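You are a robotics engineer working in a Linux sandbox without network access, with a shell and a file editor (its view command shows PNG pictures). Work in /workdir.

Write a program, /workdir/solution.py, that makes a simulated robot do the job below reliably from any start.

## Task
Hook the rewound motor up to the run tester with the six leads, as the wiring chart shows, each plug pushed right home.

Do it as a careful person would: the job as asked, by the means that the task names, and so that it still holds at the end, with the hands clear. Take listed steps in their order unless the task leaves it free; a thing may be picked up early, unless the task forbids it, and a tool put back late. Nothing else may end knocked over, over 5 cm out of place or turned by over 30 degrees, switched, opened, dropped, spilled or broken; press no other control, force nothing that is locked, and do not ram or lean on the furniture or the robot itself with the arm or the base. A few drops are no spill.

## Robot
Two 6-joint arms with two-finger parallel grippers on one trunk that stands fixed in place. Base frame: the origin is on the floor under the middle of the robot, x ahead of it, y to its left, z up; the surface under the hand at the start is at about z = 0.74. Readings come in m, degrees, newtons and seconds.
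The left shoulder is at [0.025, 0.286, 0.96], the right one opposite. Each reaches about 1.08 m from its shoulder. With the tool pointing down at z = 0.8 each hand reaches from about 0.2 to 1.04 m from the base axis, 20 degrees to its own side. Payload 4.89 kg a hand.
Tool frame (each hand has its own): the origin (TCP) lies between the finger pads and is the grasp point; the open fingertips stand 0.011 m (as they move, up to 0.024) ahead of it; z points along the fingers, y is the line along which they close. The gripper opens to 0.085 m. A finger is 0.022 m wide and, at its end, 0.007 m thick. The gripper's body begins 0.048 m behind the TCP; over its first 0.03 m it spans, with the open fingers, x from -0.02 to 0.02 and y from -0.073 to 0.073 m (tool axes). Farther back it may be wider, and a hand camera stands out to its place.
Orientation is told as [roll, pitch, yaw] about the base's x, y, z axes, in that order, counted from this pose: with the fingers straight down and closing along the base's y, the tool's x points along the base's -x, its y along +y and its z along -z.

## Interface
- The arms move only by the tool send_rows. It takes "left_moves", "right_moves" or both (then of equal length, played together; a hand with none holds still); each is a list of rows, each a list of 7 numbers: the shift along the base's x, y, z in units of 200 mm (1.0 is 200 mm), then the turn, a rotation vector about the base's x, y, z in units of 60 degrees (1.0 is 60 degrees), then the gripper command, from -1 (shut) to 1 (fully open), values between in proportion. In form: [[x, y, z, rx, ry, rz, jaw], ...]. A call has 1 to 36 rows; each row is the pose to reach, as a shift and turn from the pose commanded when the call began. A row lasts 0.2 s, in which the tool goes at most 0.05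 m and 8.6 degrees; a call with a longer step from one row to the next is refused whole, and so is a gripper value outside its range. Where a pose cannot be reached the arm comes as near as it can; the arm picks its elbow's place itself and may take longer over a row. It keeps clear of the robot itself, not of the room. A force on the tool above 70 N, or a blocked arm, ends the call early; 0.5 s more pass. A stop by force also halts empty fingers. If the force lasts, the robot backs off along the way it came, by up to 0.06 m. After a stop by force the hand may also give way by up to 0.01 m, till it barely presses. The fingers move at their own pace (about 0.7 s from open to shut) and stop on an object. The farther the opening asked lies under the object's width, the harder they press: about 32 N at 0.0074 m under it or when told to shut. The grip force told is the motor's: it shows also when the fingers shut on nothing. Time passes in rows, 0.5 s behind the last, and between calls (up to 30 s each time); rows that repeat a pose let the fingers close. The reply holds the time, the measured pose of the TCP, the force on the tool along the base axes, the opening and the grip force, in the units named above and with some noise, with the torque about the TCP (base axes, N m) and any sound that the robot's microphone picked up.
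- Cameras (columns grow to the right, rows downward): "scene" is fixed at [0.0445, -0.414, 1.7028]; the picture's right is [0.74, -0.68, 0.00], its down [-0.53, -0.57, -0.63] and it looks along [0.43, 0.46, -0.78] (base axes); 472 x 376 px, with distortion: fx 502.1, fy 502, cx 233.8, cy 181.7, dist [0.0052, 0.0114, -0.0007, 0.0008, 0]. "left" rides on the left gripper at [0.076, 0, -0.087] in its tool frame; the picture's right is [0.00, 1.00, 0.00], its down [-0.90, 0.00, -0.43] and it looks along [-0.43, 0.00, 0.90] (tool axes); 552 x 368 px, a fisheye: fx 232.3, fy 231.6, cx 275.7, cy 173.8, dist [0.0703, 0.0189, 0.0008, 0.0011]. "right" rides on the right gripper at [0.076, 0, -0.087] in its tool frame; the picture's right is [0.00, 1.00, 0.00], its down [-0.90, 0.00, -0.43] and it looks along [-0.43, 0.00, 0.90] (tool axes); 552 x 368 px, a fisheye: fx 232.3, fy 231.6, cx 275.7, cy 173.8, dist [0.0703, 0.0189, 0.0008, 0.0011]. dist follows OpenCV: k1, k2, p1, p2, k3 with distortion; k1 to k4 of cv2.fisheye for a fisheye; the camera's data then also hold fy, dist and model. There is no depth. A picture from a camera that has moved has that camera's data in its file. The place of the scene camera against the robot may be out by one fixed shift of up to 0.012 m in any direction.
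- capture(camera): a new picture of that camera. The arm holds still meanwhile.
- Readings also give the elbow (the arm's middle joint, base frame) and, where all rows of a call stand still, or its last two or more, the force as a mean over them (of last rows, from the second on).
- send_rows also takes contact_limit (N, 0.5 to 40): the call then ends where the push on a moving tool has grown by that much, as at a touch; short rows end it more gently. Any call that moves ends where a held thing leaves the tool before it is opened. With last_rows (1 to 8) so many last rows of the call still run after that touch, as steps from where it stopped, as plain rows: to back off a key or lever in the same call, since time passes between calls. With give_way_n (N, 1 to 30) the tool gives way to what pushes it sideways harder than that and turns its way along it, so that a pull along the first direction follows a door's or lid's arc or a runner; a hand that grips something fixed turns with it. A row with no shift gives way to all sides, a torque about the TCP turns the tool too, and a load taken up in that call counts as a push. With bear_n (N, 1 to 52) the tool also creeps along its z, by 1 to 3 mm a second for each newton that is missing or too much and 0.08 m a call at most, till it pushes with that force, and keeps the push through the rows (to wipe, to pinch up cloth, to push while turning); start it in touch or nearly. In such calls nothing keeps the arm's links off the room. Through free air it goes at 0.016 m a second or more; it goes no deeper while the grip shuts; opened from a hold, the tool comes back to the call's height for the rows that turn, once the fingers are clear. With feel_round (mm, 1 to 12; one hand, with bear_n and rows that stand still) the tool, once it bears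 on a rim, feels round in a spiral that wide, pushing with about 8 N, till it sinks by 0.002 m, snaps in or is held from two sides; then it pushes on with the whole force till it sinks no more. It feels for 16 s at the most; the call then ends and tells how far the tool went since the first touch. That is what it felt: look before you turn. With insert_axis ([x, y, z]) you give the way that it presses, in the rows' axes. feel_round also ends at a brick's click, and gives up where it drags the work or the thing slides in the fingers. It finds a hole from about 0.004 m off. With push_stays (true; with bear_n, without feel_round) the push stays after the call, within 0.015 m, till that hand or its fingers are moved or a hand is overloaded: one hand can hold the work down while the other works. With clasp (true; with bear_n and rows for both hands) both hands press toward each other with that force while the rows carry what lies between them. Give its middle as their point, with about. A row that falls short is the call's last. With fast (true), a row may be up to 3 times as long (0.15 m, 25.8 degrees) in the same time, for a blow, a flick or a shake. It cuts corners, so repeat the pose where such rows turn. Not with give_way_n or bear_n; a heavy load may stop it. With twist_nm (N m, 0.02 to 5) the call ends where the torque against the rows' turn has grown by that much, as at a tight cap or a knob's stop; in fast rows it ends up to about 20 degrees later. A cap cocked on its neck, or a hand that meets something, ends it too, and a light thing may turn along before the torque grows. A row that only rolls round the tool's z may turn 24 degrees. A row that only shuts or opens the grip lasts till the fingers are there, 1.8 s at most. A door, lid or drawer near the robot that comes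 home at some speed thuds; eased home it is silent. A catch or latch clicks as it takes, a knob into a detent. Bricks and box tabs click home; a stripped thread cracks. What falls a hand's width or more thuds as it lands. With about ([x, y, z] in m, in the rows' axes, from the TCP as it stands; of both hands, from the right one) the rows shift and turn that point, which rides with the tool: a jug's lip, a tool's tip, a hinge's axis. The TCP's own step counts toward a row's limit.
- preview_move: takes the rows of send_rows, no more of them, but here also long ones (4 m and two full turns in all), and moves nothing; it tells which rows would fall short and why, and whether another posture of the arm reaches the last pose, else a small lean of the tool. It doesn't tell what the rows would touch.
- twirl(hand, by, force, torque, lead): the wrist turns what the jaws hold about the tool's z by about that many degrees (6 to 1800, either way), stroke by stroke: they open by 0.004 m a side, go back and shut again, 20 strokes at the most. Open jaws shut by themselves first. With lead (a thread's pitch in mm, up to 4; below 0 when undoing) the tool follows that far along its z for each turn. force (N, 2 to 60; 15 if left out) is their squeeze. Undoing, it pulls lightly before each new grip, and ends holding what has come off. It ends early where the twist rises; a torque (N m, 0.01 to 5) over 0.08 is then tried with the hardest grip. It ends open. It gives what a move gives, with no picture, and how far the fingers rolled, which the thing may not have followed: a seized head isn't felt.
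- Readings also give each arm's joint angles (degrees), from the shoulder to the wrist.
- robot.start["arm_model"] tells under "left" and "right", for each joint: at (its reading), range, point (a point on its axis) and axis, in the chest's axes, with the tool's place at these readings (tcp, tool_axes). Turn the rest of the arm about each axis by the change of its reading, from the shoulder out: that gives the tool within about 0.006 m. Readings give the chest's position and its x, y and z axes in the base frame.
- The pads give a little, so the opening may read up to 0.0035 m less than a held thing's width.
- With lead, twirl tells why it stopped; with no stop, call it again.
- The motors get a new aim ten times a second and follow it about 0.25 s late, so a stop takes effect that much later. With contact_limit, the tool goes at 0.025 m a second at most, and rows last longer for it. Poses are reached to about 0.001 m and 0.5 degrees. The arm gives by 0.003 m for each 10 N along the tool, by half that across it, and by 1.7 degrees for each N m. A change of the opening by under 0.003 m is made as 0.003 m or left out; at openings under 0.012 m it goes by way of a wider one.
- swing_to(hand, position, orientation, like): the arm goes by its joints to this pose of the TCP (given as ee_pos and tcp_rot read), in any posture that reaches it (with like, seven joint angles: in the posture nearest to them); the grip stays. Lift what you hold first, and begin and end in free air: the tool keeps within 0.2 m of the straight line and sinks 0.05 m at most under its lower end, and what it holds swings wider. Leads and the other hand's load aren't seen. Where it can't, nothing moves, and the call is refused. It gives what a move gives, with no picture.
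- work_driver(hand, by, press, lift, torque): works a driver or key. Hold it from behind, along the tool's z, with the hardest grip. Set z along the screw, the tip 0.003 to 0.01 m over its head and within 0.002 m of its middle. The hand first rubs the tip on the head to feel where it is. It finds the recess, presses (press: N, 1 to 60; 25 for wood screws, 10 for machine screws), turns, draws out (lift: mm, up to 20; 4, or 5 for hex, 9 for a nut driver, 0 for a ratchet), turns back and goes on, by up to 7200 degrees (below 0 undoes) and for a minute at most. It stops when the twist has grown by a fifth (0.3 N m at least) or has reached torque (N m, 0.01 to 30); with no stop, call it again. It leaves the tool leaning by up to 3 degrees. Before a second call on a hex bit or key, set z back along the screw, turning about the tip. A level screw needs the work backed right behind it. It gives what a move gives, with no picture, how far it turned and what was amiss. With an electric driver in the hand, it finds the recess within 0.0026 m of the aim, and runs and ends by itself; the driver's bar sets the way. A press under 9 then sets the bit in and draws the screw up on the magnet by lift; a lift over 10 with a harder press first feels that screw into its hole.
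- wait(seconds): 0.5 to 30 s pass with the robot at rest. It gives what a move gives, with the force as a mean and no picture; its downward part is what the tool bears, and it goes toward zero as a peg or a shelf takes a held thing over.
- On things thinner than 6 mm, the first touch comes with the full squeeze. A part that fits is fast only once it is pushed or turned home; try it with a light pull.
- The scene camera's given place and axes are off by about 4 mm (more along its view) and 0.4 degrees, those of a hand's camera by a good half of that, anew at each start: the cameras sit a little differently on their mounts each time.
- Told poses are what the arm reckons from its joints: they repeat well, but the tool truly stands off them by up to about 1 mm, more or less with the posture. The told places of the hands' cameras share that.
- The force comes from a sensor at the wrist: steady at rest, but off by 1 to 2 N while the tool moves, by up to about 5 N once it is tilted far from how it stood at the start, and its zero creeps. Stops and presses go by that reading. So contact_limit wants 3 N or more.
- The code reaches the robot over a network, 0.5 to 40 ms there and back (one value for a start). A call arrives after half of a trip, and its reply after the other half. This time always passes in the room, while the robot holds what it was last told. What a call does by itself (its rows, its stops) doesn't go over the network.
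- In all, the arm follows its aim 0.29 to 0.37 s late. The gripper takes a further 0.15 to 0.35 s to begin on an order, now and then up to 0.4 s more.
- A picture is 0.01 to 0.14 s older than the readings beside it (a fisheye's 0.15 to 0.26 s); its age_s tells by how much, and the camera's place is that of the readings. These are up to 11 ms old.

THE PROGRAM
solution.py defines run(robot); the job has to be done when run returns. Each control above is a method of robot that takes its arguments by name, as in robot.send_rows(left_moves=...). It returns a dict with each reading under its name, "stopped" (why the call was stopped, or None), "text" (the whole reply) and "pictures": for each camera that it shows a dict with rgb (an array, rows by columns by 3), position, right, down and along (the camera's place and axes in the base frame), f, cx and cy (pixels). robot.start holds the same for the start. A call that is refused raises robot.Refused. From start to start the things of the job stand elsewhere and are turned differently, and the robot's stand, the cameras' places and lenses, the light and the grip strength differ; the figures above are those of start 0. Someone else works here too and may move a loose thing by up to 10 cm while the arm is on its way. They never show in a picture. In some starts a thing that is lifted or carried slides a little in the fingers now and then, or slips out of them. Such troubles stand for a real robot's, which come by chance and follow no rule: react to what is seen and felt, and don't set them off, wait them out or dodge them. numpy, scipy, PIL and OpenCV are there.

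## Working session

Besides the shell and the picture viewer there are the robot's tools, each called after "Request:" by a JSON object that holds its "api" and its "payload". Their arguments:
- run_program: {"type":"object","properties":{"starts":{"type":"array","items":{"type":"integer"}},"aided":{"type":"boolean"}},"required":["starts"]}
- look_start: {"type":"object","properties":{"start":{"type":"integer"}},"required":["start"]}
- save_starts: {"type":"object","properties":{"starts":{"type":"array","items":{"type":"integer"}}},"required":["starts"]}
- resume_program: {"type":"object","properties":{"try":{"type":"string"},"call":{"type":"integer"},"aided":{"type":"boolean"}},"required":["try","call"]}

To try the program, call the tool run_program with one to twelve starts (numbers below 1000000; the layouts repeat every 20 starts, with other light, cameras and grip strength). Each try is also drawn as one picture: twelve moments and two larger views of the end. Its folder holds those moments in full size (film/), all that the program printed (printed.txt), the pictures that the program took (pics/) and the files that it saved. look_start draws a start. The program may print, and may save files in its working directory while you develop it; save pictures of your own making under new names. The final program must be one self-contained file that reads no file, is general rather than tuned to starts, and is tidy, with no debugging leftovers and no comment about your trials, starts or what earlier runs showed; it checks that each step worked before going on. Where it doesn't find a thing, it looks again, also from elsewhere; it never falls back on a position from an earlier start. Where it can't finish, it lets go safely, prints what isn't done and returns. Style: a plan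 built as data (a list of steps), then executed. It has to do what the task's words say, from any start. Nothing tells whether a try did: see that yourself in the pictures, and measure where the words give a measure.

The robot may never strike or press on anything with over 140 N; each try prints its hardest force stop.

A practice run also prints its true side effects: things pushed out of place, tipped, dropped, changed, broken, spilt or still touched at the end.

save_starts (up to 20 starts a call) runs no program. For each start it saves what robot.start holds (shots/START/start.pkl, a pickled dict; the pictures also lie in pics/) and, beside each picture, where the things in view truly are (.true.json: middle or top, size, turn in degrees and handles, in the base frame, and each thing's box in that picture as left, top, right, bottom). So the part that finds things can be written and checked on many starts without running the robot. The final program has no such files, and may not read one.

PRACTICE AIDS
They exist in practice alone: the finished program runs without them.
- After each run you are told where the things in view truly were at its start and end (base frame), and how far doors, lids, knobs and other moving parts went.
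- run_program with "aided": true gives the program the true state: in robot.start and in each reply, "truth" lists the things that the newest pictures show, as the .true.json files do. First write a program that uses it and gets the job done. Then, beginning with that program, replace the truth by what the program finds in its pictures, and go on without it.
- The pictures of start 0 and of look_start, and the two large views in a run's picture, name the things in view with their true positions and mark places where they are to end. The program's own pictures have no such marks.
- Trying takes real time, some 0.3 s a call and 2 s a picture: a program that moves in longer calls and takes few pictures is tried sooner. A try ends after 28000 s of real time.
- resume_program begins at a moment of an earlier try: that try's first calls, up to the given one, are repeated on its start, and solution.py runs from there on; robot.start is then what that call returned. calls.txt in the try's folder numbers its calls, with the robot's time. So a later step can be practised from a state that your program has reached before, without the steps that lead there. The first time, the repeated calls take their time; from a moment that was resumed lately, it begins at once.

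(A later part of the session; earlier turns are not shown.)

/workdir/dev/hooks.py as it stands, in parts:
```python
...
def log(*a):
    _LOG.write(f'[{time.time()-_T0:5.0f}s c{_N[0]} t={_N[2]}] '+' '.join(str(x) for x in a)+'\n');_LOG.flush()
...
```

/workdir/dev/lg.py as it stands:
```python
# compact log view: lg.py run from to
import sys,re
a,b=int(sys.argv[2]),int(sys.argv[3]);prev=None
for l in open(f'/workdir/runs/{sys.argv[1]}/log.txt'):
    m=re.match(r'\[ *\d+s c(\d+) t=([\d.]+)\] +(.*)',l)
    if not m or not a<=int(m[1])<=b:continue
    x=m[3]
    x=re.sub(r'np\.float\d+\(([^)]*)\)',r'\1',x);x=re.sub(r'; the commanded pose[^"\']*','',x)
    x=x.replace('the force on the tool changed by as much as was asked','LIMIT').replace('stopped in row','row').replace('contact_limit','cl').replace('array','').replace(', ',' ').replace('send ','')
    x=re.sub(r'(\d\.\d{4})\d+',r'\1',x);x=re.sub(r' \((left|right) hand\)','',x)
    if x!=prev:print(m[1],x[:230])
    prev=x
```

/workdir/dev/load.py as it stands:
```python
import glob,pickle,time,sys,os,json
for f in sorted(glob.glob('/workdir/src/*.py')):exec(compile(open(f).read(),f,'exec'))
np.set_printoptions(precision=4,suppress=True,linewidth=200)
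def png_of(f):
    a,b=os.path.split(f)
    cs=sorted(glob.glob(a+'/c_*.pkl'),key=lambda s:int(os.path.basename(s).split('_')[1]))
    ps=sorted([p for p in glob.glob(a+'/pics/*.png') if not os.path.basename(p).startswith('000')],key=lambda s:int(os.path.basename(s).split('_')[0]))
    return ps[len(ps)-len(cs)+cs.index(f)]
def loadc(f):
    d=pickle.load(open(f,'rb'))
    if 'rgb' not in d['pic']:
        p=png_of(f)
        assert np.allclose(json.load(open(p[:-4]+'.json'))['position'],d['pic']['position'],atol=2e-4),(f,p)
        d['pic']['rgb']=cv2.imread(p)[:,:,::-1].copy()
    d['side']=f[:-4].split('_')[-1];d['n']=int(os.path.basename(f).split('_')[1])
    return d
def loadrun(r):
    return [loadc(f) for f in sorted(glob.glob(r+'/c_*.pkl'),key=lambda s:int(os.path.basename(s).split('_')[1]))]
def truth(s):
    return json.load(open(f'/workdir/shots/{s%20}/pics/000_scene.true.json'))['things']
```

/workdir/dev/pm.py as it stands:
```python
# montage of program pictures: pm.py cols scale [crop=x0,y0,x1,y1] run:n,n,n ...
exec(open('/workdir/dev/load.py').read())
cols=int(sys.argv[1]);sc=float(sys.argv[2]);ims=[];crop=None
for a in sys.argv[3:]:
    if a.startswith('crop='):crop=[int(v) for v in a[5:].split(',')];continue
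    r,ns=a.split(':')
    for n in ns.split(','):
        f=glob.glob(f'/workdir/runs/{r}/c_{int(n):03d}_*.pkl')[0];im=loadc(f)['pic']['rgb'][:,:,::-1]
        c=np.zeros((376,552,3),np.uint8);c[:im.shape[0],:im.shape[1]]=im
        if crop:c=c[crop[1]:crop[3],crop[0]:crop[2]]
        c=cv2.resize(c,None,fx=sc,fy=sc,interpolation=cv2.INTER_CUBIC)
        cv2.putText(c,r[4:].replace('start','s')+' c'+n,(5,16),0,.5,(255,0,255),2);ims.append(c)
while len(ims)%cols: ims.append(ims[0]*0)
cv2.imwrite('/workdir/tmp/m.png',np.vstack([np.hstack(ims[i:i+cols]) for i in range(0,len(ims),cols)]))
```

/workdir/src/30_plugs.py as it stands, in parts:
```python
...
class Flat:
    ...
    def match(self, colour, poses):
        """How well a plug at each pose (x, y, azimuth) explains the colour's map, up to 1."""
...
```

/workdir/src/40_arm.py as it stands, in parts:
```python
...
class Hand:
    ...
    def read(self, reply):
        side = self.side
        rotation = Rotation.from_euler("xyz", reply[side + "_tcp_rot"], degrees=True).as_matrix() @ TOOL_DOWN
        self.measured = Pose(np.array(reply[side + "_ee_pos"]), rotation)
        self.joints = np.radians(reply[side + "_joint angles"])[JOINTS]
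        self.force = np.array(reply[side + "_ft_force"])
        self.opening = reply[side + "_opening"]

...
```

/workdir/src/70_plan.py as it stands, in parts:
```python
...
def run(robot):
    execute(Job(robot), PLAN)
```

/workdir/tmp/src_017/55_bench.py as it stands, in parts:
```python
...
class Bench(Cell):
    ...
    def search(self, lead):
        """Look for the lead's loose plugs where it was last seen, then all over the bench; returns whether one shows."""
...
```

```bash
cd /workdir; python dev/lg.py 024_start35 644 662 | cut -c1-110; grep -h "cap " runs/024_start35/log.txt | awk '{printf "%s%s ",$3,substr($NF,1,1)}' | grep -o "c[67][0-9][0-9][lrs]" | tr '\n' ' '; grep -h "cap " runs/024_start42/log.txt | awk '{printf "%s%s ",$3,substr($NF,1,1)}' | grep -o "c[45][0-9][0-9][lrs]" | tr '\n' ' '; python dev/lg.py 024_start42 395 470 | grep -v "prev\| tip " | grep -v "^[0-9]* [L][0-9]" | cut -c1-110 | head -40
```

```text
644 cap right
645 R2 p=[0.6752 0.1133 0.929] r=[0.6 -36.0 3.0] F=[0.7 1.3 2.0] o=0.0119 {'bear_n': 10 'feel_round': 5} ['the
645 tip [ -0.1  -1.  -11.1] 0.0
646 R1 p=[0.6751 0.1133 0.9289] r=[0.7 -36.3 2.9] F=[0.0 0.5 6.6] o=0.0119  
646 tip [  0.1  -0.9 -11.1] 4.6
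647 R1 p=[0.6749 0.1135 0.9285] r=[0.8 -36.6 2.9] F=[-1.3 -0.2 12.5] o=0.0119  
647 tip [  0.1  -0.6 -11.4] 10.5
648 R1 p=[0.6746 0.1133 0.9275] r=[0.8 -36.8 2.8] F=[-1.6 0.2 14.7] o=0.0119  
648 tip [  0.   -0.8 -12.4] 12.7
649 R1 p=[0.6746 0.1135 0.9269] r=[0.8 -36.8 2.8] F=[-0.9 -0.4 15.4] o=0.0119  
649 tip [  0.   -0.6 -13. ] 13.4
650 R1 p=[0.6747 0.1136 0.9265] r=[0.9 -37.0 2.7] F=[-1.1 -0.5 17.4] o=0.0119  
650 tip [  0.3  -0.5 -13.3] 15.4
651 R1 p=[0.6748 0.1136 0.9265] r=[0.9 -36.9 2.7] F=[0.1 1.3 1.8] o=0.0119  
652 R2 p=[0.675 0.1135 0.9274] r=[0.9 -36.6 2.7] F=[-0.5 1.4 -5.1] o=0.0119  
652 pull 7.1
653 R1 p=[0.6751 0.1133 0.9272] r=[0.9 -36.5 2.7] F=[-0.9 1.4 -0.9] o=0.0119  
654 R1 p=[0.6751 0.1133 0.9273] r=[0.9 -36.5 2.7] F=[-0.6 1.7 1.1] o=0.0177  
655 R4 p=[0.6882 0.1143 0.9507] r=[0.9 -36.5 2.7] F=[-0.9 0.5 0.1] o=0.0177  
656 R1 p=[0.6883 0.1144 0.9507] r=[0.9 -36.5 2.7] F=[-0.6 0.9 0.0] o=0.0071  
656 tip [  0.4  -0.2 -12.2] -2.0
657 R1 p=[0.6881 0.1144 0.9507] r=[1.0 -36.7 2.6] F=[-1.4 0.0 6.5] o=0.0071  
657 tip [  0.4  -0.  -12.2] 4.5
658 R1 p=[0.6881 0.1144 0.9507] r=[1.0 -37.0 2.6] F=[-1.7 -0.5 11.3] o=0.0071  
658 tip [  0.8  -0.  -12.2] 9.3
659 R1 p=[0.6884 0.1144 0.9492] r=[1.1 -37.2 2.5] F=[-0.5 -0.5 16.4] o=0.0071  
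659 tip [  1.3   0.  -13.7] 14.4
660 R1 p=[0.6887 0.1143 0.9488] r=[1.2 -37.4 2.4] F=[-0.2 -0.3 20.3] o=0.0071  
660 tip [  1.9   0.  -14. ] 18.3
661 R1 p=[0.6891 0.1143 0.9483] r=[1.4 -37.7 2.3] F=[0.1 -0.6 25.3] o=0.0071  ['heard: snap']
661 tip [  2.7   0.2 -14.5] 23.3
662 R1 p=[0.6886 0.1143 0.9497] r=[1.4 -37.7 2.2] F=[-0.7 0.7 3.2] o=0.0071  
c608r c615l c620r c623r c630r c644r c665r c670l c677l c697r c704r c717s c720r c727r c729r c745r c751l c756r c763r c777r c796r c799s c406r c409r c416r c433s c436r c443r c445r c460r c466l c471r c475r c478r c481r c484r c487r c490r c495l c498l c501l c506r c513r c523r c527r c530r c533r c536r c540r c543r c550l c553l c556l c561r c568r c576s c581l c586r c589r c592r c595r c598r 395 R2 p=[0.603 0.051 0.9283] r=[0.3 -37.5 -18.9] F=[-0.2 -2.1 -9.4] o=0.0117  
395 pull 8.6
396 R1 p=[0.6032 0.051 0.9284] r=[0.4 -37.4 -18.9] F=[-1.0 -2.5 -2.8] o=0.0117  
397 R1 p=[0.6032 0.0509 0.9283] r=[0.4 -37.4 -19.0] F=[0.3 -3.0 -0.3] o=0.0183  
398 R4 p=[0.6149 0.0465 0.9514] r=[0.3 -37.4 -18.9] F=[0.4 -2.8 -1.4] o=0.0183  
399 R1 p=[0.6148 0.0465 0.9513] r=[0.3 -37.4 -18.9] F=[0.0 -2.8 -1.3] o=0.0062  
400 R1 p=[0.6147 0.0466 0.9513] r=[0.4 -37.5 -19.0] F=[-0.2 -3.1 4.3] o=0.0062  
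401 R1 p=[0.6147 0.047 0.9502] r=[0.6 -37.8 -19.1] F=[0.1 -2.9 9.8] o=0.0062  
402 R1 p=[0.6152 0.0471 0.9481] r=[0.7 -37.8 -19.1] F=[-1.2 -2.7 11.6] o=0.0062  ['heard: snap']
403 R1 p=[0.6151 0.0471 0.9481] r=[0.7 -37.8 -19.1] F=[0.2 -2.7 -0.9] o=0.0062  
404 R1 p=[0.6151 0.047 0.948] r=[0.6 -37.8 -19.1] F=[0.6 -3.0 -1.6] o=0.0207  
405 R5 p=[0.575 0.0471 1.0075] r=[0.7 -37.8 -19.1] F=[0.6 -2.9 -1.4] o=0.0207  
406 cap right
406 ===== plug_tester green
406 far cost right 0.74
408 R19 p=[0.4828 0.1275 0.876] r=[0.0 12.0 103.8] F=[0.3 -1.2 -0.4] o=0.0207  
409 cap right
409 shown green [(([0.4949 0.071 ]) -82 0.97) (([0.5331 0.0655]) -80 0.96)]
409 grasp right 2.18 [0.4949 0.071 ] -82 tilt 55 spin -20 skew 0 (0.0 0)
411 R7 p=[0.4923 0.0903 0.8224] r=[0.3 55.1 97.5] F=[0.4 -2.6 -1.1] o=0.0207  
412 R4 p=[0.4922 0.0893 0.7785] r=[-0.4 54.8 97.4] F=[0.4 -2.6 -0.7] o=0.0207  
413 R8 p=[0.4925 0.0893 0.7628] r=[-0.3 54.8 97.5] F=[0.2 -2.7 0.3] o=0.0207 {'cl': 4} ["row 8: LIMIT's line a
413 touch 0.3
414 R1 p=[0.4924 0.0893 0.7636] r=[-0.4 54.7 97.4] F=[0.1 -2.7 -0.8] o=0.0207  
415 R1 p=[0.4923 0.0893 0.7636] r=[-0.4 54.7 97.4] F=[0.1 -2.7 -1.3] o=0.0121  
416 cap right
416 spot [-0.13  -0.445] 0.008
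418 R3 p=[0.4926 0.0897 0.8051] r=[-0.1 37.2 97.6] F=[0.1 -1.7 -0.9] o=0.0121  
419 R2 p=[0.4922 0.0892 0.8234] r=[0.0 22.0 97.6] F=[0.2 -1.6 -1.0] o=0.0121  
421 R3 p=[0.492 0.0891 0.9227] r=[0.0 22.1 97.7] F=[0.5 -1.5 -0.9] o=0.0121  
422 R3 p=[0.4925 0.0895 1.016] r=[0.2 22.2 95.8] F=[0.5 -1.6 -1.1] o=0.0121  
423 R3 p=[0.4927 0.0891 1.0501] r=[0.1 23.8 71.5] F=[-0.2 -1.0 -1.1] o=0.0121  
424 R3 p=[0.4925 0.0898 1.0838] r=[0.3 25.4 47.8] F=[0.5 -0.7 -0.7] o=0.0121  
425 R3 p=[0.4924 0.0897 1.1172] r=[0.3 26.8 23.8] F=[0.7 -0.5 -0.6] o=0.0121  
426 R3 p=[0.492 0.0892 1.1504] r=[0.0 28.5 -0.4] F=[0.4 0.4 -0.1] o=0.0121  
427 R3 p=[0.4921 0.0893 1.1845] r=[0.1 30.0 -24.1] F=[0.0 0.4 -0.1] o=0.0121  
428 R3 p=[0.4925 0.0892 1.2185] r=[-0.1 31.5 -48.2] F=[0.3 0.5 -0.4] o=0.0121  
429 R3 p=[0.4925 0.089 1.2519] r=[0.2 33.1 -72.0] F=[0.4 0.4 -0.4] o=0.0121  
430 R3 p=[0.4926 0.0888 1.2859] r=[-0.1 34.6 -95.9] F=[0.4 -0.2 -1.0] o=0.0121  
431 R3 p=[0.4923 0.0885 1.3194] r=[0.1 36.3 -120.1] F=[1.0 -1.3 -1.6] o=0.0121  
```

```bash
cd /workdir; python dev/pm.py 3 0.85 024_start35:665,751,796 024_start42:433,460,471,487,576,513
```

```text
(no output)
```

View /workdir/tmp/m.png

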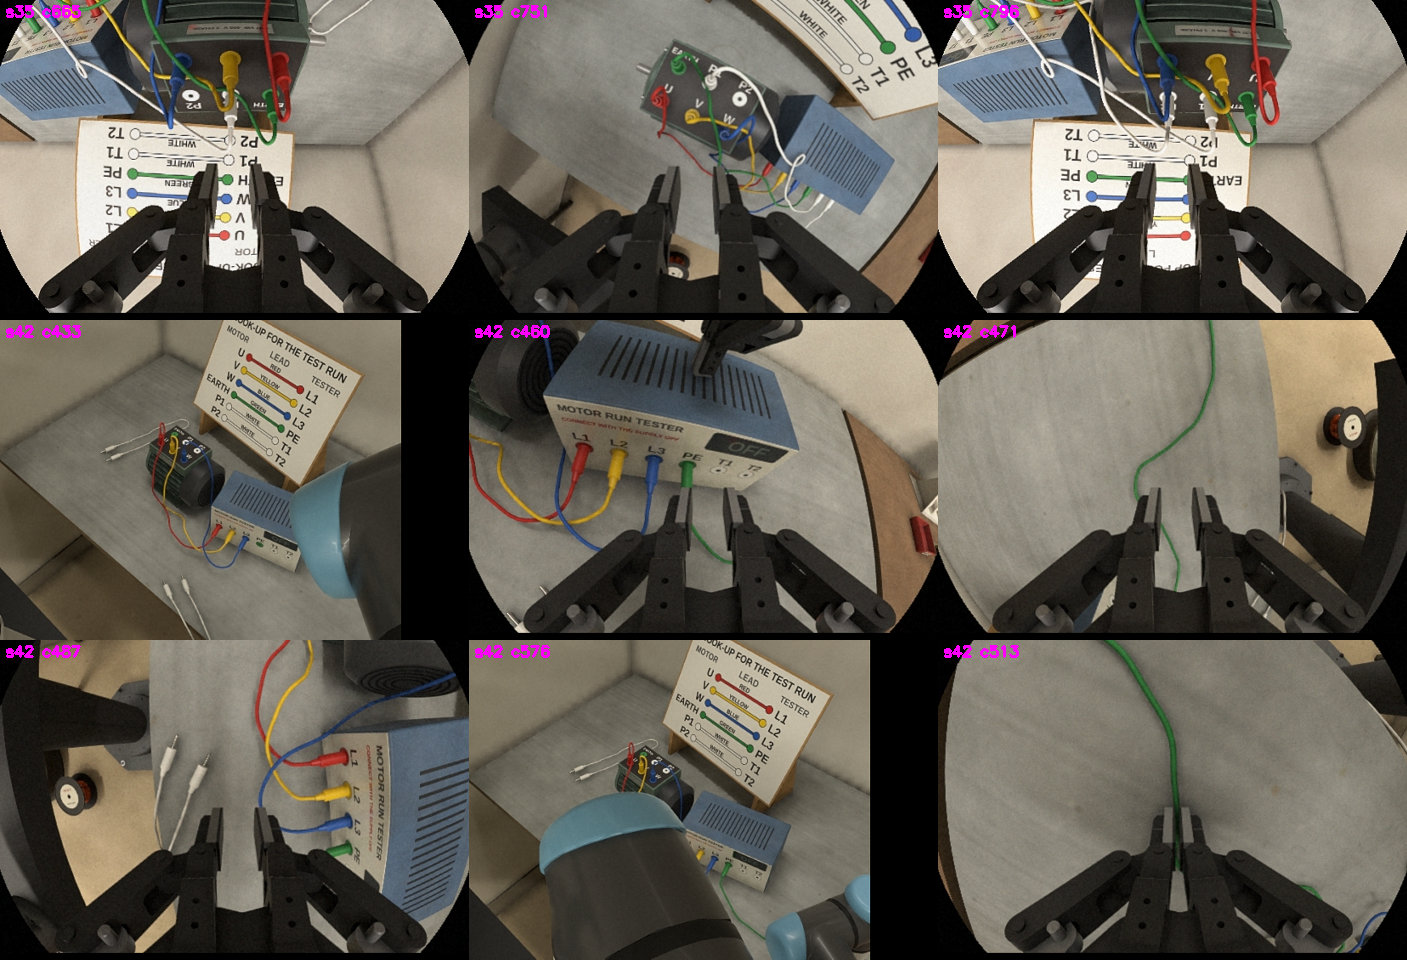

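```bash
cd /workdir; python dev/lg.py 024_start42 431 445 | grep -v "prev\| tip " | cut -c1-110;  python dev/lg.py 024_start42 501 525 | grep -v "prev\| tip " | cut -c1-170 | head -24; python dev/pm.py 3 0.85 024_start42:436,475,478,506,523,527; python - <<'EOF'
import pickle
d=pickle.load(open('/workdir/runs/024_start42/c_471_right.pkl','rb'));print(d['state']['devices'],d['pic']['position'])
EOF
```

```text
431 R3 p=[0.4923 0.0885 1.3194] r=[0.1 36.3 -120.1] F=[1.0 -1.3 -1.6] o=0.0121  
432 R32 p=[0.4901 -0.5371 1.3196] r=[0.0 36.2 169.1] F=[0.6 -2.3 -1.6] o=0.0121  
433 cap scene
435 R20 p=[0.498 -0.2402 0.8763] r=[32.2 50.3 -141.8] F=[0.9 -3.4 -1.7] o=0.0117  
436 cap right
436 recheck ['PE' 'T1' 'T2'] 3 [ 0.4339 -0.0148  0.0355]
437 R4 p=[0.5187 -0.221 0.8065] r=[32.2 50.3 -141.8] F=[0.5 -3.4 -1.4] o=0.0117  
437 brace cost 0.0
439 L26 p=[0.6683 -0.185 0.9435] r=[-0.2 -0.1 -60.3] F=[-1.4 -1.3 0.6] o=0.0  
440 L4 p=[0.668 -0.1852 0.8993] r=[-0.2 0.0 -59.8] F=[-1.0 -1.8 0.7] o=0.0  
441 L8 p=[0.6677 -0.1852 0.883] r=[-0.2 0.0 -59.8] F=[-0.5 -1.5 1.1] o=0.0 {'cl': 4} ["row 8: LIMIT's line as 
441 brace touch -0.5
442 L4 p=[0.6677 -0.1853 0.883] r=[0.0 0.0 -59.8] F=[-7.5 2.6 42.1] o=0.0 {'bear_n': 50 'push_stays': True} 
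443 cap right
443 recheck ['PE' 'T1' 'T2'] 3 [-0.1567 -0.0053 -0.1547]
444 R5 p=[0.5486 -0.2161 0.8063] r=[32.3 50.3 -141.7] F=[0.4 -3.1 -1.2] o=0.0117  
445 cap right
501 cap left
501 shown green []
501 far cost right None
501 BRING OUT
501 spot [-0.2   0.04] 0.007
501 spot [-0.13  -0.445] 0.008
501 TOW
503 L20 p=[0.2576 0.4772 1.4669] r=[39.7 -0.3 10.0] F=[-0.8 -0.4 -0.4] o=0.0207  
505 R13 p=[0.5348 -0.4851 0.8751] r=[0.1 12.1 -0.1] F=[0.3 -0.3 -0.4] o=0.0207  
506 cap right
506 cord right [ 0.48  -0.485  0.746] 8 (0.35 0 Plug(colour='green' centre=([ 0.523 -0.46   0.746]) azimuth=210 score=0.5965))
508 R6 p=[0.516 -0.4642 0.825] r=[-0.2 4.1 30.0] F=[-0.1 -0.9 -0.2] o=0.0207  
509 R4 p=[0.5143 -0.4659 0.7795] r=[0.4 3.7 30.0] F=[0.4 -0.3 -0.3] o=0.0207  
510 R8 p=[0.5146 -0.4659 0.7647] r=[0.3 3.7 30.0] F=[0.2 -0.4 -0.1] o=0.0207 {'cl': 4} ["row 8: LIMIT's line as far along as the tool go"]
510 touch 0.5
511 R1 p=[0.5146 -0.4658 0.7656] r=[0.3 3.7 30.0] F=[0.4 -0.5 0.0] o=0.0207  
512 R1 p=[0.5145 -0.4658 0.7656] r=[0.3 3.7 30.0] F=[0.3 -0.5 -0.1] o=0.0023  
513 cap right
513 spot [-0.13  -0.445] 0.008
515 R13 p=[0.4914 -0.4963 0.8262] r=[0.3 3.7 10.0] F=[0.5 0.1 -0.4] o=0.0023 {'cl': 5} 
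516 R4 p=[0.4914 -0.4958 0.7798] r=[0.3 3.7 10.0] F=[0.3 -0.2 -0.3] o=0.0023  
517 R8 p=[0.4919 -0.496 0.7651] r=[0.3 3.8 10.0] F=[0.3 0.0 0.4] o=0.0023 {'cl': 4} ["row 8: LIMIT's line as far along as the tool go"]
518 R1 p=[0.4917 -0.4959 0.7662] r=[0.3 3.8 10.0] F=[0.3 0.0 -0.5] o=0.0023  
519 R1 p=[0.4917 -0.4959 0.7663] r=[0.3 3.7 10.0] F=[0.2 -0.7 -0.4] o=0.0211  
{'motor': array([ 0.64518036,  0.08692534, -3.52236042]), 'tester': array([ 0.59814102, -0.19104486, 12.11730461])} [ 0.4906 -0.4957  0.9758]
```

View /workdir/tmp/m.png

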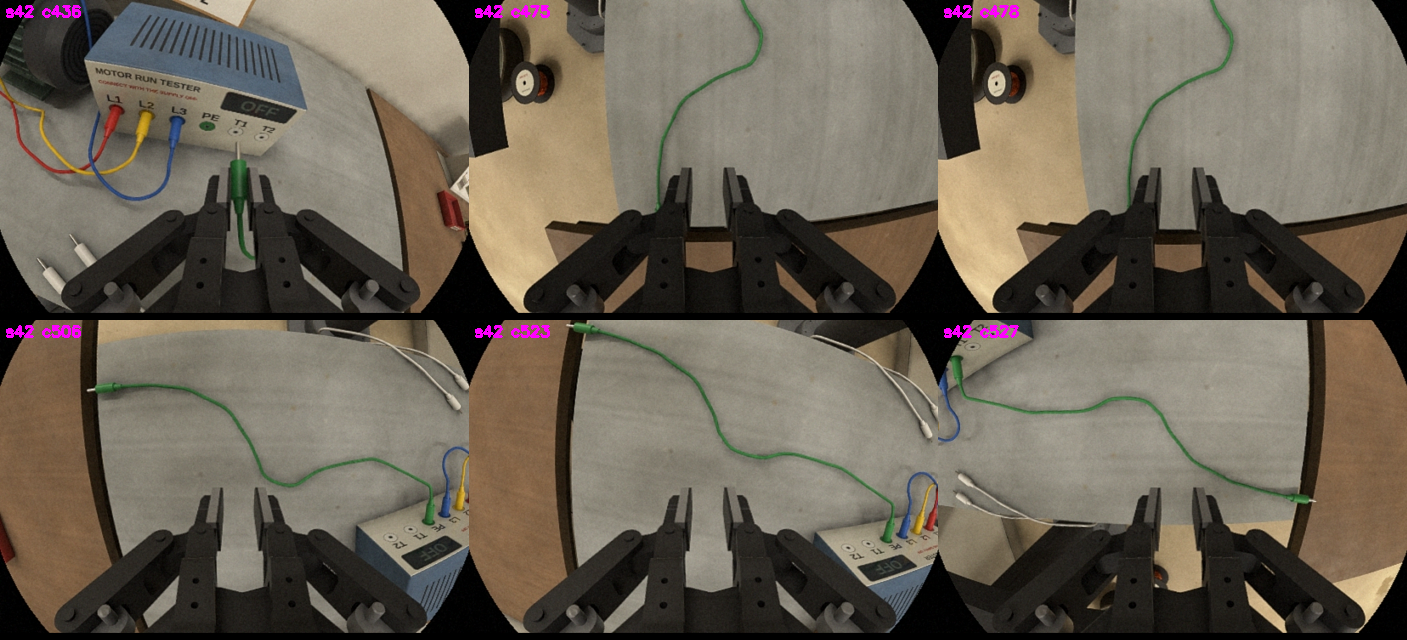

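```bash
cd /workdir; cat > dev/land.py <<'EOF'
# where the free plug lands after lay_out: land.py run...
import sys,re,glob,pickle,numpy as np
A=[]
for r in sys.argv[1:]:
  for f in sorted(glob.glob(f'/workdir/runs/{r}*/log.txt')):
    st=pickle.load(open(sorted(glob.glob(f[:-7]+'c_1*.pkl'))[0],'rb'))['state'];mid=np.mean([v[:2] for v in st['devices'].values()],0)
    out=[];want=None
    for l in open(f):
        m=re.match(r'\[ *\d+s c(\d+) t=([\d.]+)\] +(.*)',l)
        if not m:continue
        x=m[3]
        if '=====' in x:name=x.split()[1];lead=' '.join(x.split()[2:])
        if x.startswith('grasp') and name=='plug_tester':g=re.search(r'tilt (\d+) spin (\S+)',x).groups()
        if x.startswith('spot') and name=='plug_tester':want=(lead,np.array([float(v) for v in re.findall(r'-?\d+\.\d*',x)[:2]]))
        if x.startswith('shown') and name=='plug_motor' and want and want[0]==lead:
            v=re.search(r'array\(\[ *(\S+), +(\S+?) *\]\), (-?\d+)',x)
            if v:
                p=np.array([float(v[1]),float(v[2])])-mid;d=p-want[1];A.append([*d,*p]);out.append('%s %d,%d,%s'%(lead[0],*(d*100).round(),v[3]))
            else:out.append(lead[0]+' LOST t%s s%s'%g)
            want=None
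    print(f.split('/')[3][4:],' | '.join(out))
A=np.array(A);print(len(A),'mean',A.mean(0).round(3),'sd',A.std(0).round(3),'min',A.min(0).round(3),'max',A.max(0).round(3))
EOF
python dev/land.py 017 023 024
```

```text
start24 r LOST t45 s10 | y -5,-1,-76 | b -4,3,-67 | g LOST t55 s10 | f LOST t45 s10 | s -5,2,-73
start30 g LOST t45 s10 | f -4,1,-70 | s LOST t45 s10
start34 r -2,2,-85 | y -3,4,-70 | b -2,3,-64 | g -3,3,-76 | f -5,2,-76
start37 r LOST t45 s20 | y -3,4,-83 | b LOST t45 s10 | g -6,1,-89 | f -5,3,-77 | s -4,2,-74
start39 r -1,1,-86 | y LOST t45 s10 | b -2,4,-66 | g LOST t45 s10 | f 0,1,-91 | s -4,3,-74
start40 r -4,-1,-78 | y LOST t45 s10 | b -3,4,-67 | g LOST t55 s10
start49 r -2,1,-89 | y -3,4,-76 | b -3,5,-64 | g -5,2,-70 | f LOST t45 s0 | s -4,3,-61
start53 r -2,2,-93 | y -4,4,-80 | b -2,4,-72 | g -5,5,-81 | f LOST t45 s10 | s -5,2,-81
start21 r -3,3,-74 | y -4,3,-75 | b LOST t45 s10 | g -6,4,-77 | f -5,1,-81 | s -5,3,-82
start23 r LOST t45 s10 | y -4,4,-84 | b -4,4,-86 | g -6,5,-80 | f -1,6,102 | s -4,2,-76
start25 r LOST t45 s20 | y LOST t45 s10 | b -2,5,-84 | g -6,2,-83 | f LOST t55 s10 | s -6,-2,-86
start26 r -4,4,-81 | y LOST t45 s10 | b -4,4,-80 | g -5,3,-76 | f -5,3,-81 | s -4,3,-79
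start27 r -1,1,-91 | y -3,2,-88 | b -2,5,-76 | g -5,4,-82 | f -4,2,-93 | s LOST t35 s0
start28 r LOST t45 s20 | y -3,-1,-74 | b -4,4,-81 | g -6,6,-104 | f -5,1,-82 | s LOST t45 s10
start31 r -3,1,-82 | y -5,4,-76 | b -4,3,-65 | g -5,1,-35 | f -6,3,-77 | s -5,1,-70
start32 r LOST t45 s10 | y -3,-1,-82 | b -6,4,-89 | g -7,-1,-104 | f -7,1,-83 | s -5,3,-72
start35 r -3,1,-72 | y -2,4,-73 | b -3,4,-74 | g -5,4,-91 | f -6,4,-86 | s LOST t45 s40
start36 r -4,3,-96 | y -5,3,-86 | b -2,4,-74 | g -4,1,-44 | f -5,3,-76 | s -4,4,-73
start38 r -3,2,-88 | y -7,4,-85 | b -3,3,-65 | g -4,-4,-80 | f -6,4,-76 | s -5,2,-72
start42 r -2,3,-89 | y -4,4,-88 | b -4,0,-73 | g LOST t55 s-20 | f -1,5,76 | s -7,-1,-94
89 mean [-0.04   0.025 -0.164 -0.428] sd [0.015 0.018 0.022 0.024] min [-0.073 -0.043 -0.224 -0.533] max [-0.001  0.06  -0.112 -0.365]
```

```bash
cd /workdir; python - <<'EOF'
s=open('dev/land.py').read()
s=s.replace("""            else:out.append(lead[0]+' LOST t%s s%s'%g)
            want=None""","""            else:lost+=1
            if v:
                if lost:out[-1]+=' after %d'%lost
                else:out.pop()
                want=None""").replace("want=(lead,","lost=0;want=(lead,").replace("print(f.split('/')[3][4:],' | '.join(out))","print(f.split('/')[3][9:],' | '.join(out),end=' ;; ')")
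open('dev/land.py','w').write(s)
EOF
python dev/land.py 017 023 024; python dev/sum.py 024_start3[16] 'touch|grasp|cord |shown|far cost' | grep "green" | cut -c1-1700 | sed 's/Plug(colour=green, //g; s/  */ /g'
```

```text
24 f -6,7,-56 after 1 ;; 30 g -5,4,-95 after 1 ;; 34  ;; 37 r -7,6,-40 after 1 ;; 39 y -6,5,-94 after 1 | g -4,6,-92 after 1 ;; 40 g -8,4,-110 after 1 ;; 49  ;; 53 f -1,7,-80 after 2 ;; 21  ;; 23 r -1,7,-109 after 1 ;; 25 y -3,5,-91 after 1 | f -7,2,-94 after 1 ;; 26 y -5,4,-74 after 1 ;; 27  ;; 28  ;; 31  ;; 32  ;; 35  ;; 36  ;; 38  ;; 42 g 10,25,10 after 35 ;; 101 mean [-0.039  0.031 -0.164 -0.423] sd [0.021 0.03  0.027 0.035] min [-0.081 -0.043 -0.234 -0.533] max [ 0.104  0.25  -0.026 -0.195]
 413 tester green: 413 far cost right 1.7 | 416 shown green [(([0.644, 0.132]), -88, 0.86), (([0.604, 0.129]), -88, 0.83)] | 416 grasp right 8.63 [0.604 0.129] -88 tilt 45 spin 10 skew 40 (0.730, -0.003) | 416 B | 416 far cost left 0.35 | 421 shown green [(([0.643, 0.133]), -88, 0.87), (([0.603, 0.132]), -88, 0.83)] | 421 grasp left 8.21 [0.603 0.132] -88 tilt 35 spin 0 skew 0 (0.933, 0.003) | 421 TOW | 424 cord right [0.595 0.215 0.746] 10 (1.22, 0, centre=([0.602, 0.206, 0.746]), azimuth=270, score=0.765)) | 430 touch 0.1 | 453 far cost right 0.19 | 456 shown green [] | 456 far cost right 0.22 | 459 shown green [(([ 0.546, -0.378]), -74, 0.97)] | 459 grasp right 0.17 [ 0.546 -0.378] -74 tilt 45 spin 10 skew 0 (0.0, 0) | 463 touch 0.1 | 485 brace touch 1.2 | 490 send R2 p=[0.599, -0.066, 0.811] r=[-12.9, 42.3, 172.0] F=[-0.6, -0.2, 1.8] o=0.012 {bear_n: 10, feel_round: 5} [right tool went since first touch: [0.012, 0.000, 0.002], stopped in row 2 (right hand): it sank and bears again, or is held from two sides; commanded pose is now measured one]
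 505 motor green: 511 far cost right 0.38 | 516 shown green [(([ 0.462, -0.348]), -35, 0.97)] | 516 grasp right 2.78 [ 0.462 -0.348] -35 tilt 55 spin -15 skew -20 (0.0, 0) | 520 touch 0.0 | 540 send R2 p=[0.754, 0.252, 0.931] r=[0.3, -35.0, 9.5] F=[2.7, 0.6, 1.3] o=0.011 {bear_n: 10, feel_round: 5} [right tool went since first touch: [0.000, 0.0, -0.009], stopped in row 2 (right hand): it sank and bears again, or is held from two sides; commanded pose is now measured one]
 358 tester green: 358 far cost right 0.36 | 361 shown green [(([0.464, 0.102 ]), -101, 0.97), (([0.424, 0.108]), -98, 0.85)] | 361 grasp right 4.91 [0.464 0.102 ] -101 tilt 45 spin 10 skew 30 (0.364, 0.003) | 365 touch 7.6 | 368 touch 11.2 | 370 fingers did not get lead | 371 far cost right 0.35 | 374 shown green [(([0.425, 0.109 ]), -100, 0.96), (([0.459, 0.101]), -98, 0.83)] | 374 grasp right 6.6 [0.425 0.109 ] -100 tilt 45 spin 10 skew 10 (0.762, 0) | 374 B | 374 far cost right 0.02 | 377 shown green [(([0.425 , 0.109]), -100, 0.96), (([0.459, 0.101]), -98, 0.83)] | 377 grasp right 4.02 [0.459 0.101] -98 tilt 5 spin 0 skew -30 (0.259, 0.003) | 381 touch 9.0 | 384 touch 10.3 | 386 fingers did not get lead | 387 far cost right 0.36 | 387 B | 387 far cost right 0.02 | 390 shown green [(([0.424, 0.108]), -100, 0.96), (([0.459 , 0.102]), -100, 0.84)] | 390 grasp right 4.14 [0.459 0.102] -100 tilt 5 spin 0 skew -40 (0.129, 0) | 394 touch 8.9 | 397 touch 9.3 | 399 fingers did not get lead | 400 far cost right 0.36 | 400 B | 400 far cost right 0.02 | 403 shown green [(([0.424, 0.108]), -100, 0.96), (([0.455, 0.105]), -101, 0.85)] | 403 grasp right 4.42 [0.455 0.105] -101 tilt 5 spin 0 skew -40 (0.163, 0.003) | 403 TOW | 408 cord right [0.44 0.19 0.746] 10 (0.28, 0, centre=([0.437, 0.165, 0.746]), azimuth=255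, score=0.667)) | 414 touch 2.8 | 438 far cost right 0.34 | 441 shown green [(([ 0.445, -0.508]), -74, 0.97)] | 441 grasp right 1.2 [ 0.445 -0.508] -74 tilt 45 spin 10 skew -20 (0.0, 0) | 445 touch 0.1 | 467 brace touch 0.4 | 472 send R2 p=[0.495, -0.146, 0.810] r=[-13.6, 43.2, 156.9] F=[5.1, -3.0, -0.3] o=0.011 {bear_n: 10, feel_round: 5} [right too
 491 motor green: 496 far cost right 1.05 | 501 shown green [(([ 0.397, -0.443]), -44, 0.97)] | 501 grasp right 4.39 [ 0.397 -0.443] -44 tilt 55 spin 0 skew -30 (0.0, 0) | 505 touch 0.1 | 524 send R2 p=[0.596, 0.158, 0.930] r=[-0.5, -36.7, 5.7] F=[2.6, -1.2, 4.1] o=0.011 {bear_n: 10, feel_round: 5} [right tool went since first touch: [0.000, 0.000, -0.005]]
```

```bash
cd /workdir; python dev/ins.py 024 | grep -A1 "NOSNAP" | cut -c1-100; python dev/ins.py 024_start31 | grep motor | cut -c1-90; for x in 28:617 31:138 38:151 42:132; do s=${x%:*}; c=${x#*:}; grep -h "cap right" runs/024_start$s/log.txt | grep -o " c[0-9]*" | tr -d ' c' | awk -v c=$c '$1<=c{a=b;b=$1}END{printf "024_start'$s':%d,%d ",a,b}'; done > tmp/args; python dev/pm.py 4 1.6 crop=170,70,380,270 $(cat tmp/args)
```

```text
611 motor first wh t55 s0 k-10 feel 19s NO [  0.4  -2.1 -12.3] Fmax 14 end 12.4 NOSNAP | 
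659 motor first wh t55 s0 k-20 feel 10s ok [ -0.2  -2.2 -10.9] Fmax 14 end 15.3  | 
--
131 motor red      t55 s0 k-10 feel 19s NO [  1.   -0.3 -13.7] Fmax 14 end 13.7 NOSNAP | 
180 motor red      t55 s0 k0 feel  4s ok [  0.1  -0.  -12.1] Fmax 18 end 17.5  | 
--
149 motor red      t55 s15 k-10 feel 18s NO [ 4.8 -2.8 -7.4]  NOSNAP | 
193 motor red      t55 s15 k-10 feel  5s ok [ 0.3 -0.9 -8.3] Fmax 16 end 13.9  | 
--
130 motor red      t55 s15 k-10 feel 18s NO [ 0.4 -6.2 -4.6]  NOSNAP | 
174 motor red      t55 s15 k-10 feel  5s ok [ 0.7 -0.8 -9.4] Fmax 15 end 15.5  | 
131 motor red      t55 s0 k-10 feel 19s NO [  1.   -0.3 -13.7] Fmax 14 end 13.7 NOSNAP | 
180 motor red      t55 s0 k0 feel  4s ok [  0.1  -0.  -12.1] Fmax 18 end 17.5  | 
298 motor yellow   t55 s15 k-10 feel  4s ok [  0.4  -0.4 -11.8] Fmax 18 end 16.8  | 
407 motor blue     t55 s15 k10 feel 11s ok [  1.3  -0.8 -15.1] Fmax 10 end 16.2  | 
540 motor green    t55 s-15 k-20 feel  3s ok [ 0.2 -0.4 -9. ] Fmax 14 end 15.1  | 
653 motor first wh t55 s0 k-10 feel  4s ok [  0.2  -0.5 -12.9] Fmax 14 end 16.7  | 
785 motor second w t55 s0 k-20 feel  4s ok [  0.4   0.1 -12.3] Fmax 12 end 16.5  | Traceback (most recent call last):
  File "/workdir/dev/pm.py", line 8, in <module>
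    f=glob.glob(f'/workdir/runs/{r}/c_{int(n):03d}_*.pkl')[0];im=loadc(f)['pic']['rgb'][:,:,::-1]
      ~~~~~~~~~~~~~~~~~~~~~~~~~~~~~~~~~~~~~~~~~~~~~~~~~~~~^^^
IndexError: list index out of range
```

View /workdir/tmp/m.png

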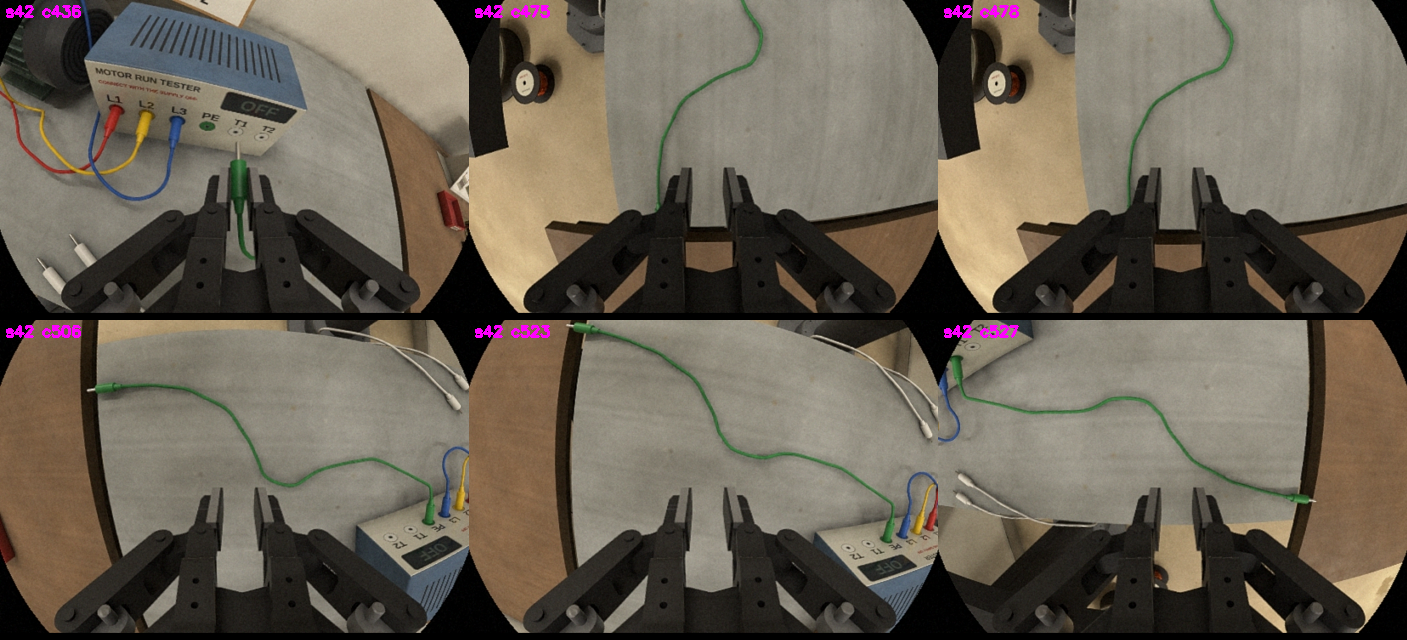

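```bash
cd /workdir; A=""; for x in 28:611 31:131 38:149 42:130; do s=${x%:*}; c=${x#*:}; n=$(ls runs/024_start$s/c_*_right.pkl | sed 's/.*c_0*//; s/_right.pkl//' | sort -n | awk -v c=$c '$1>c{print;exit}'); A="$A 024_start$s:$((c-1)),$n"; done; echo $A; python dev/pm.py 4 1.6 crop=170,70,380,270 $A
```

```text
024_start28:610,616 024_start31:130,137 024_start38:148,150 024_start42:129,131
```

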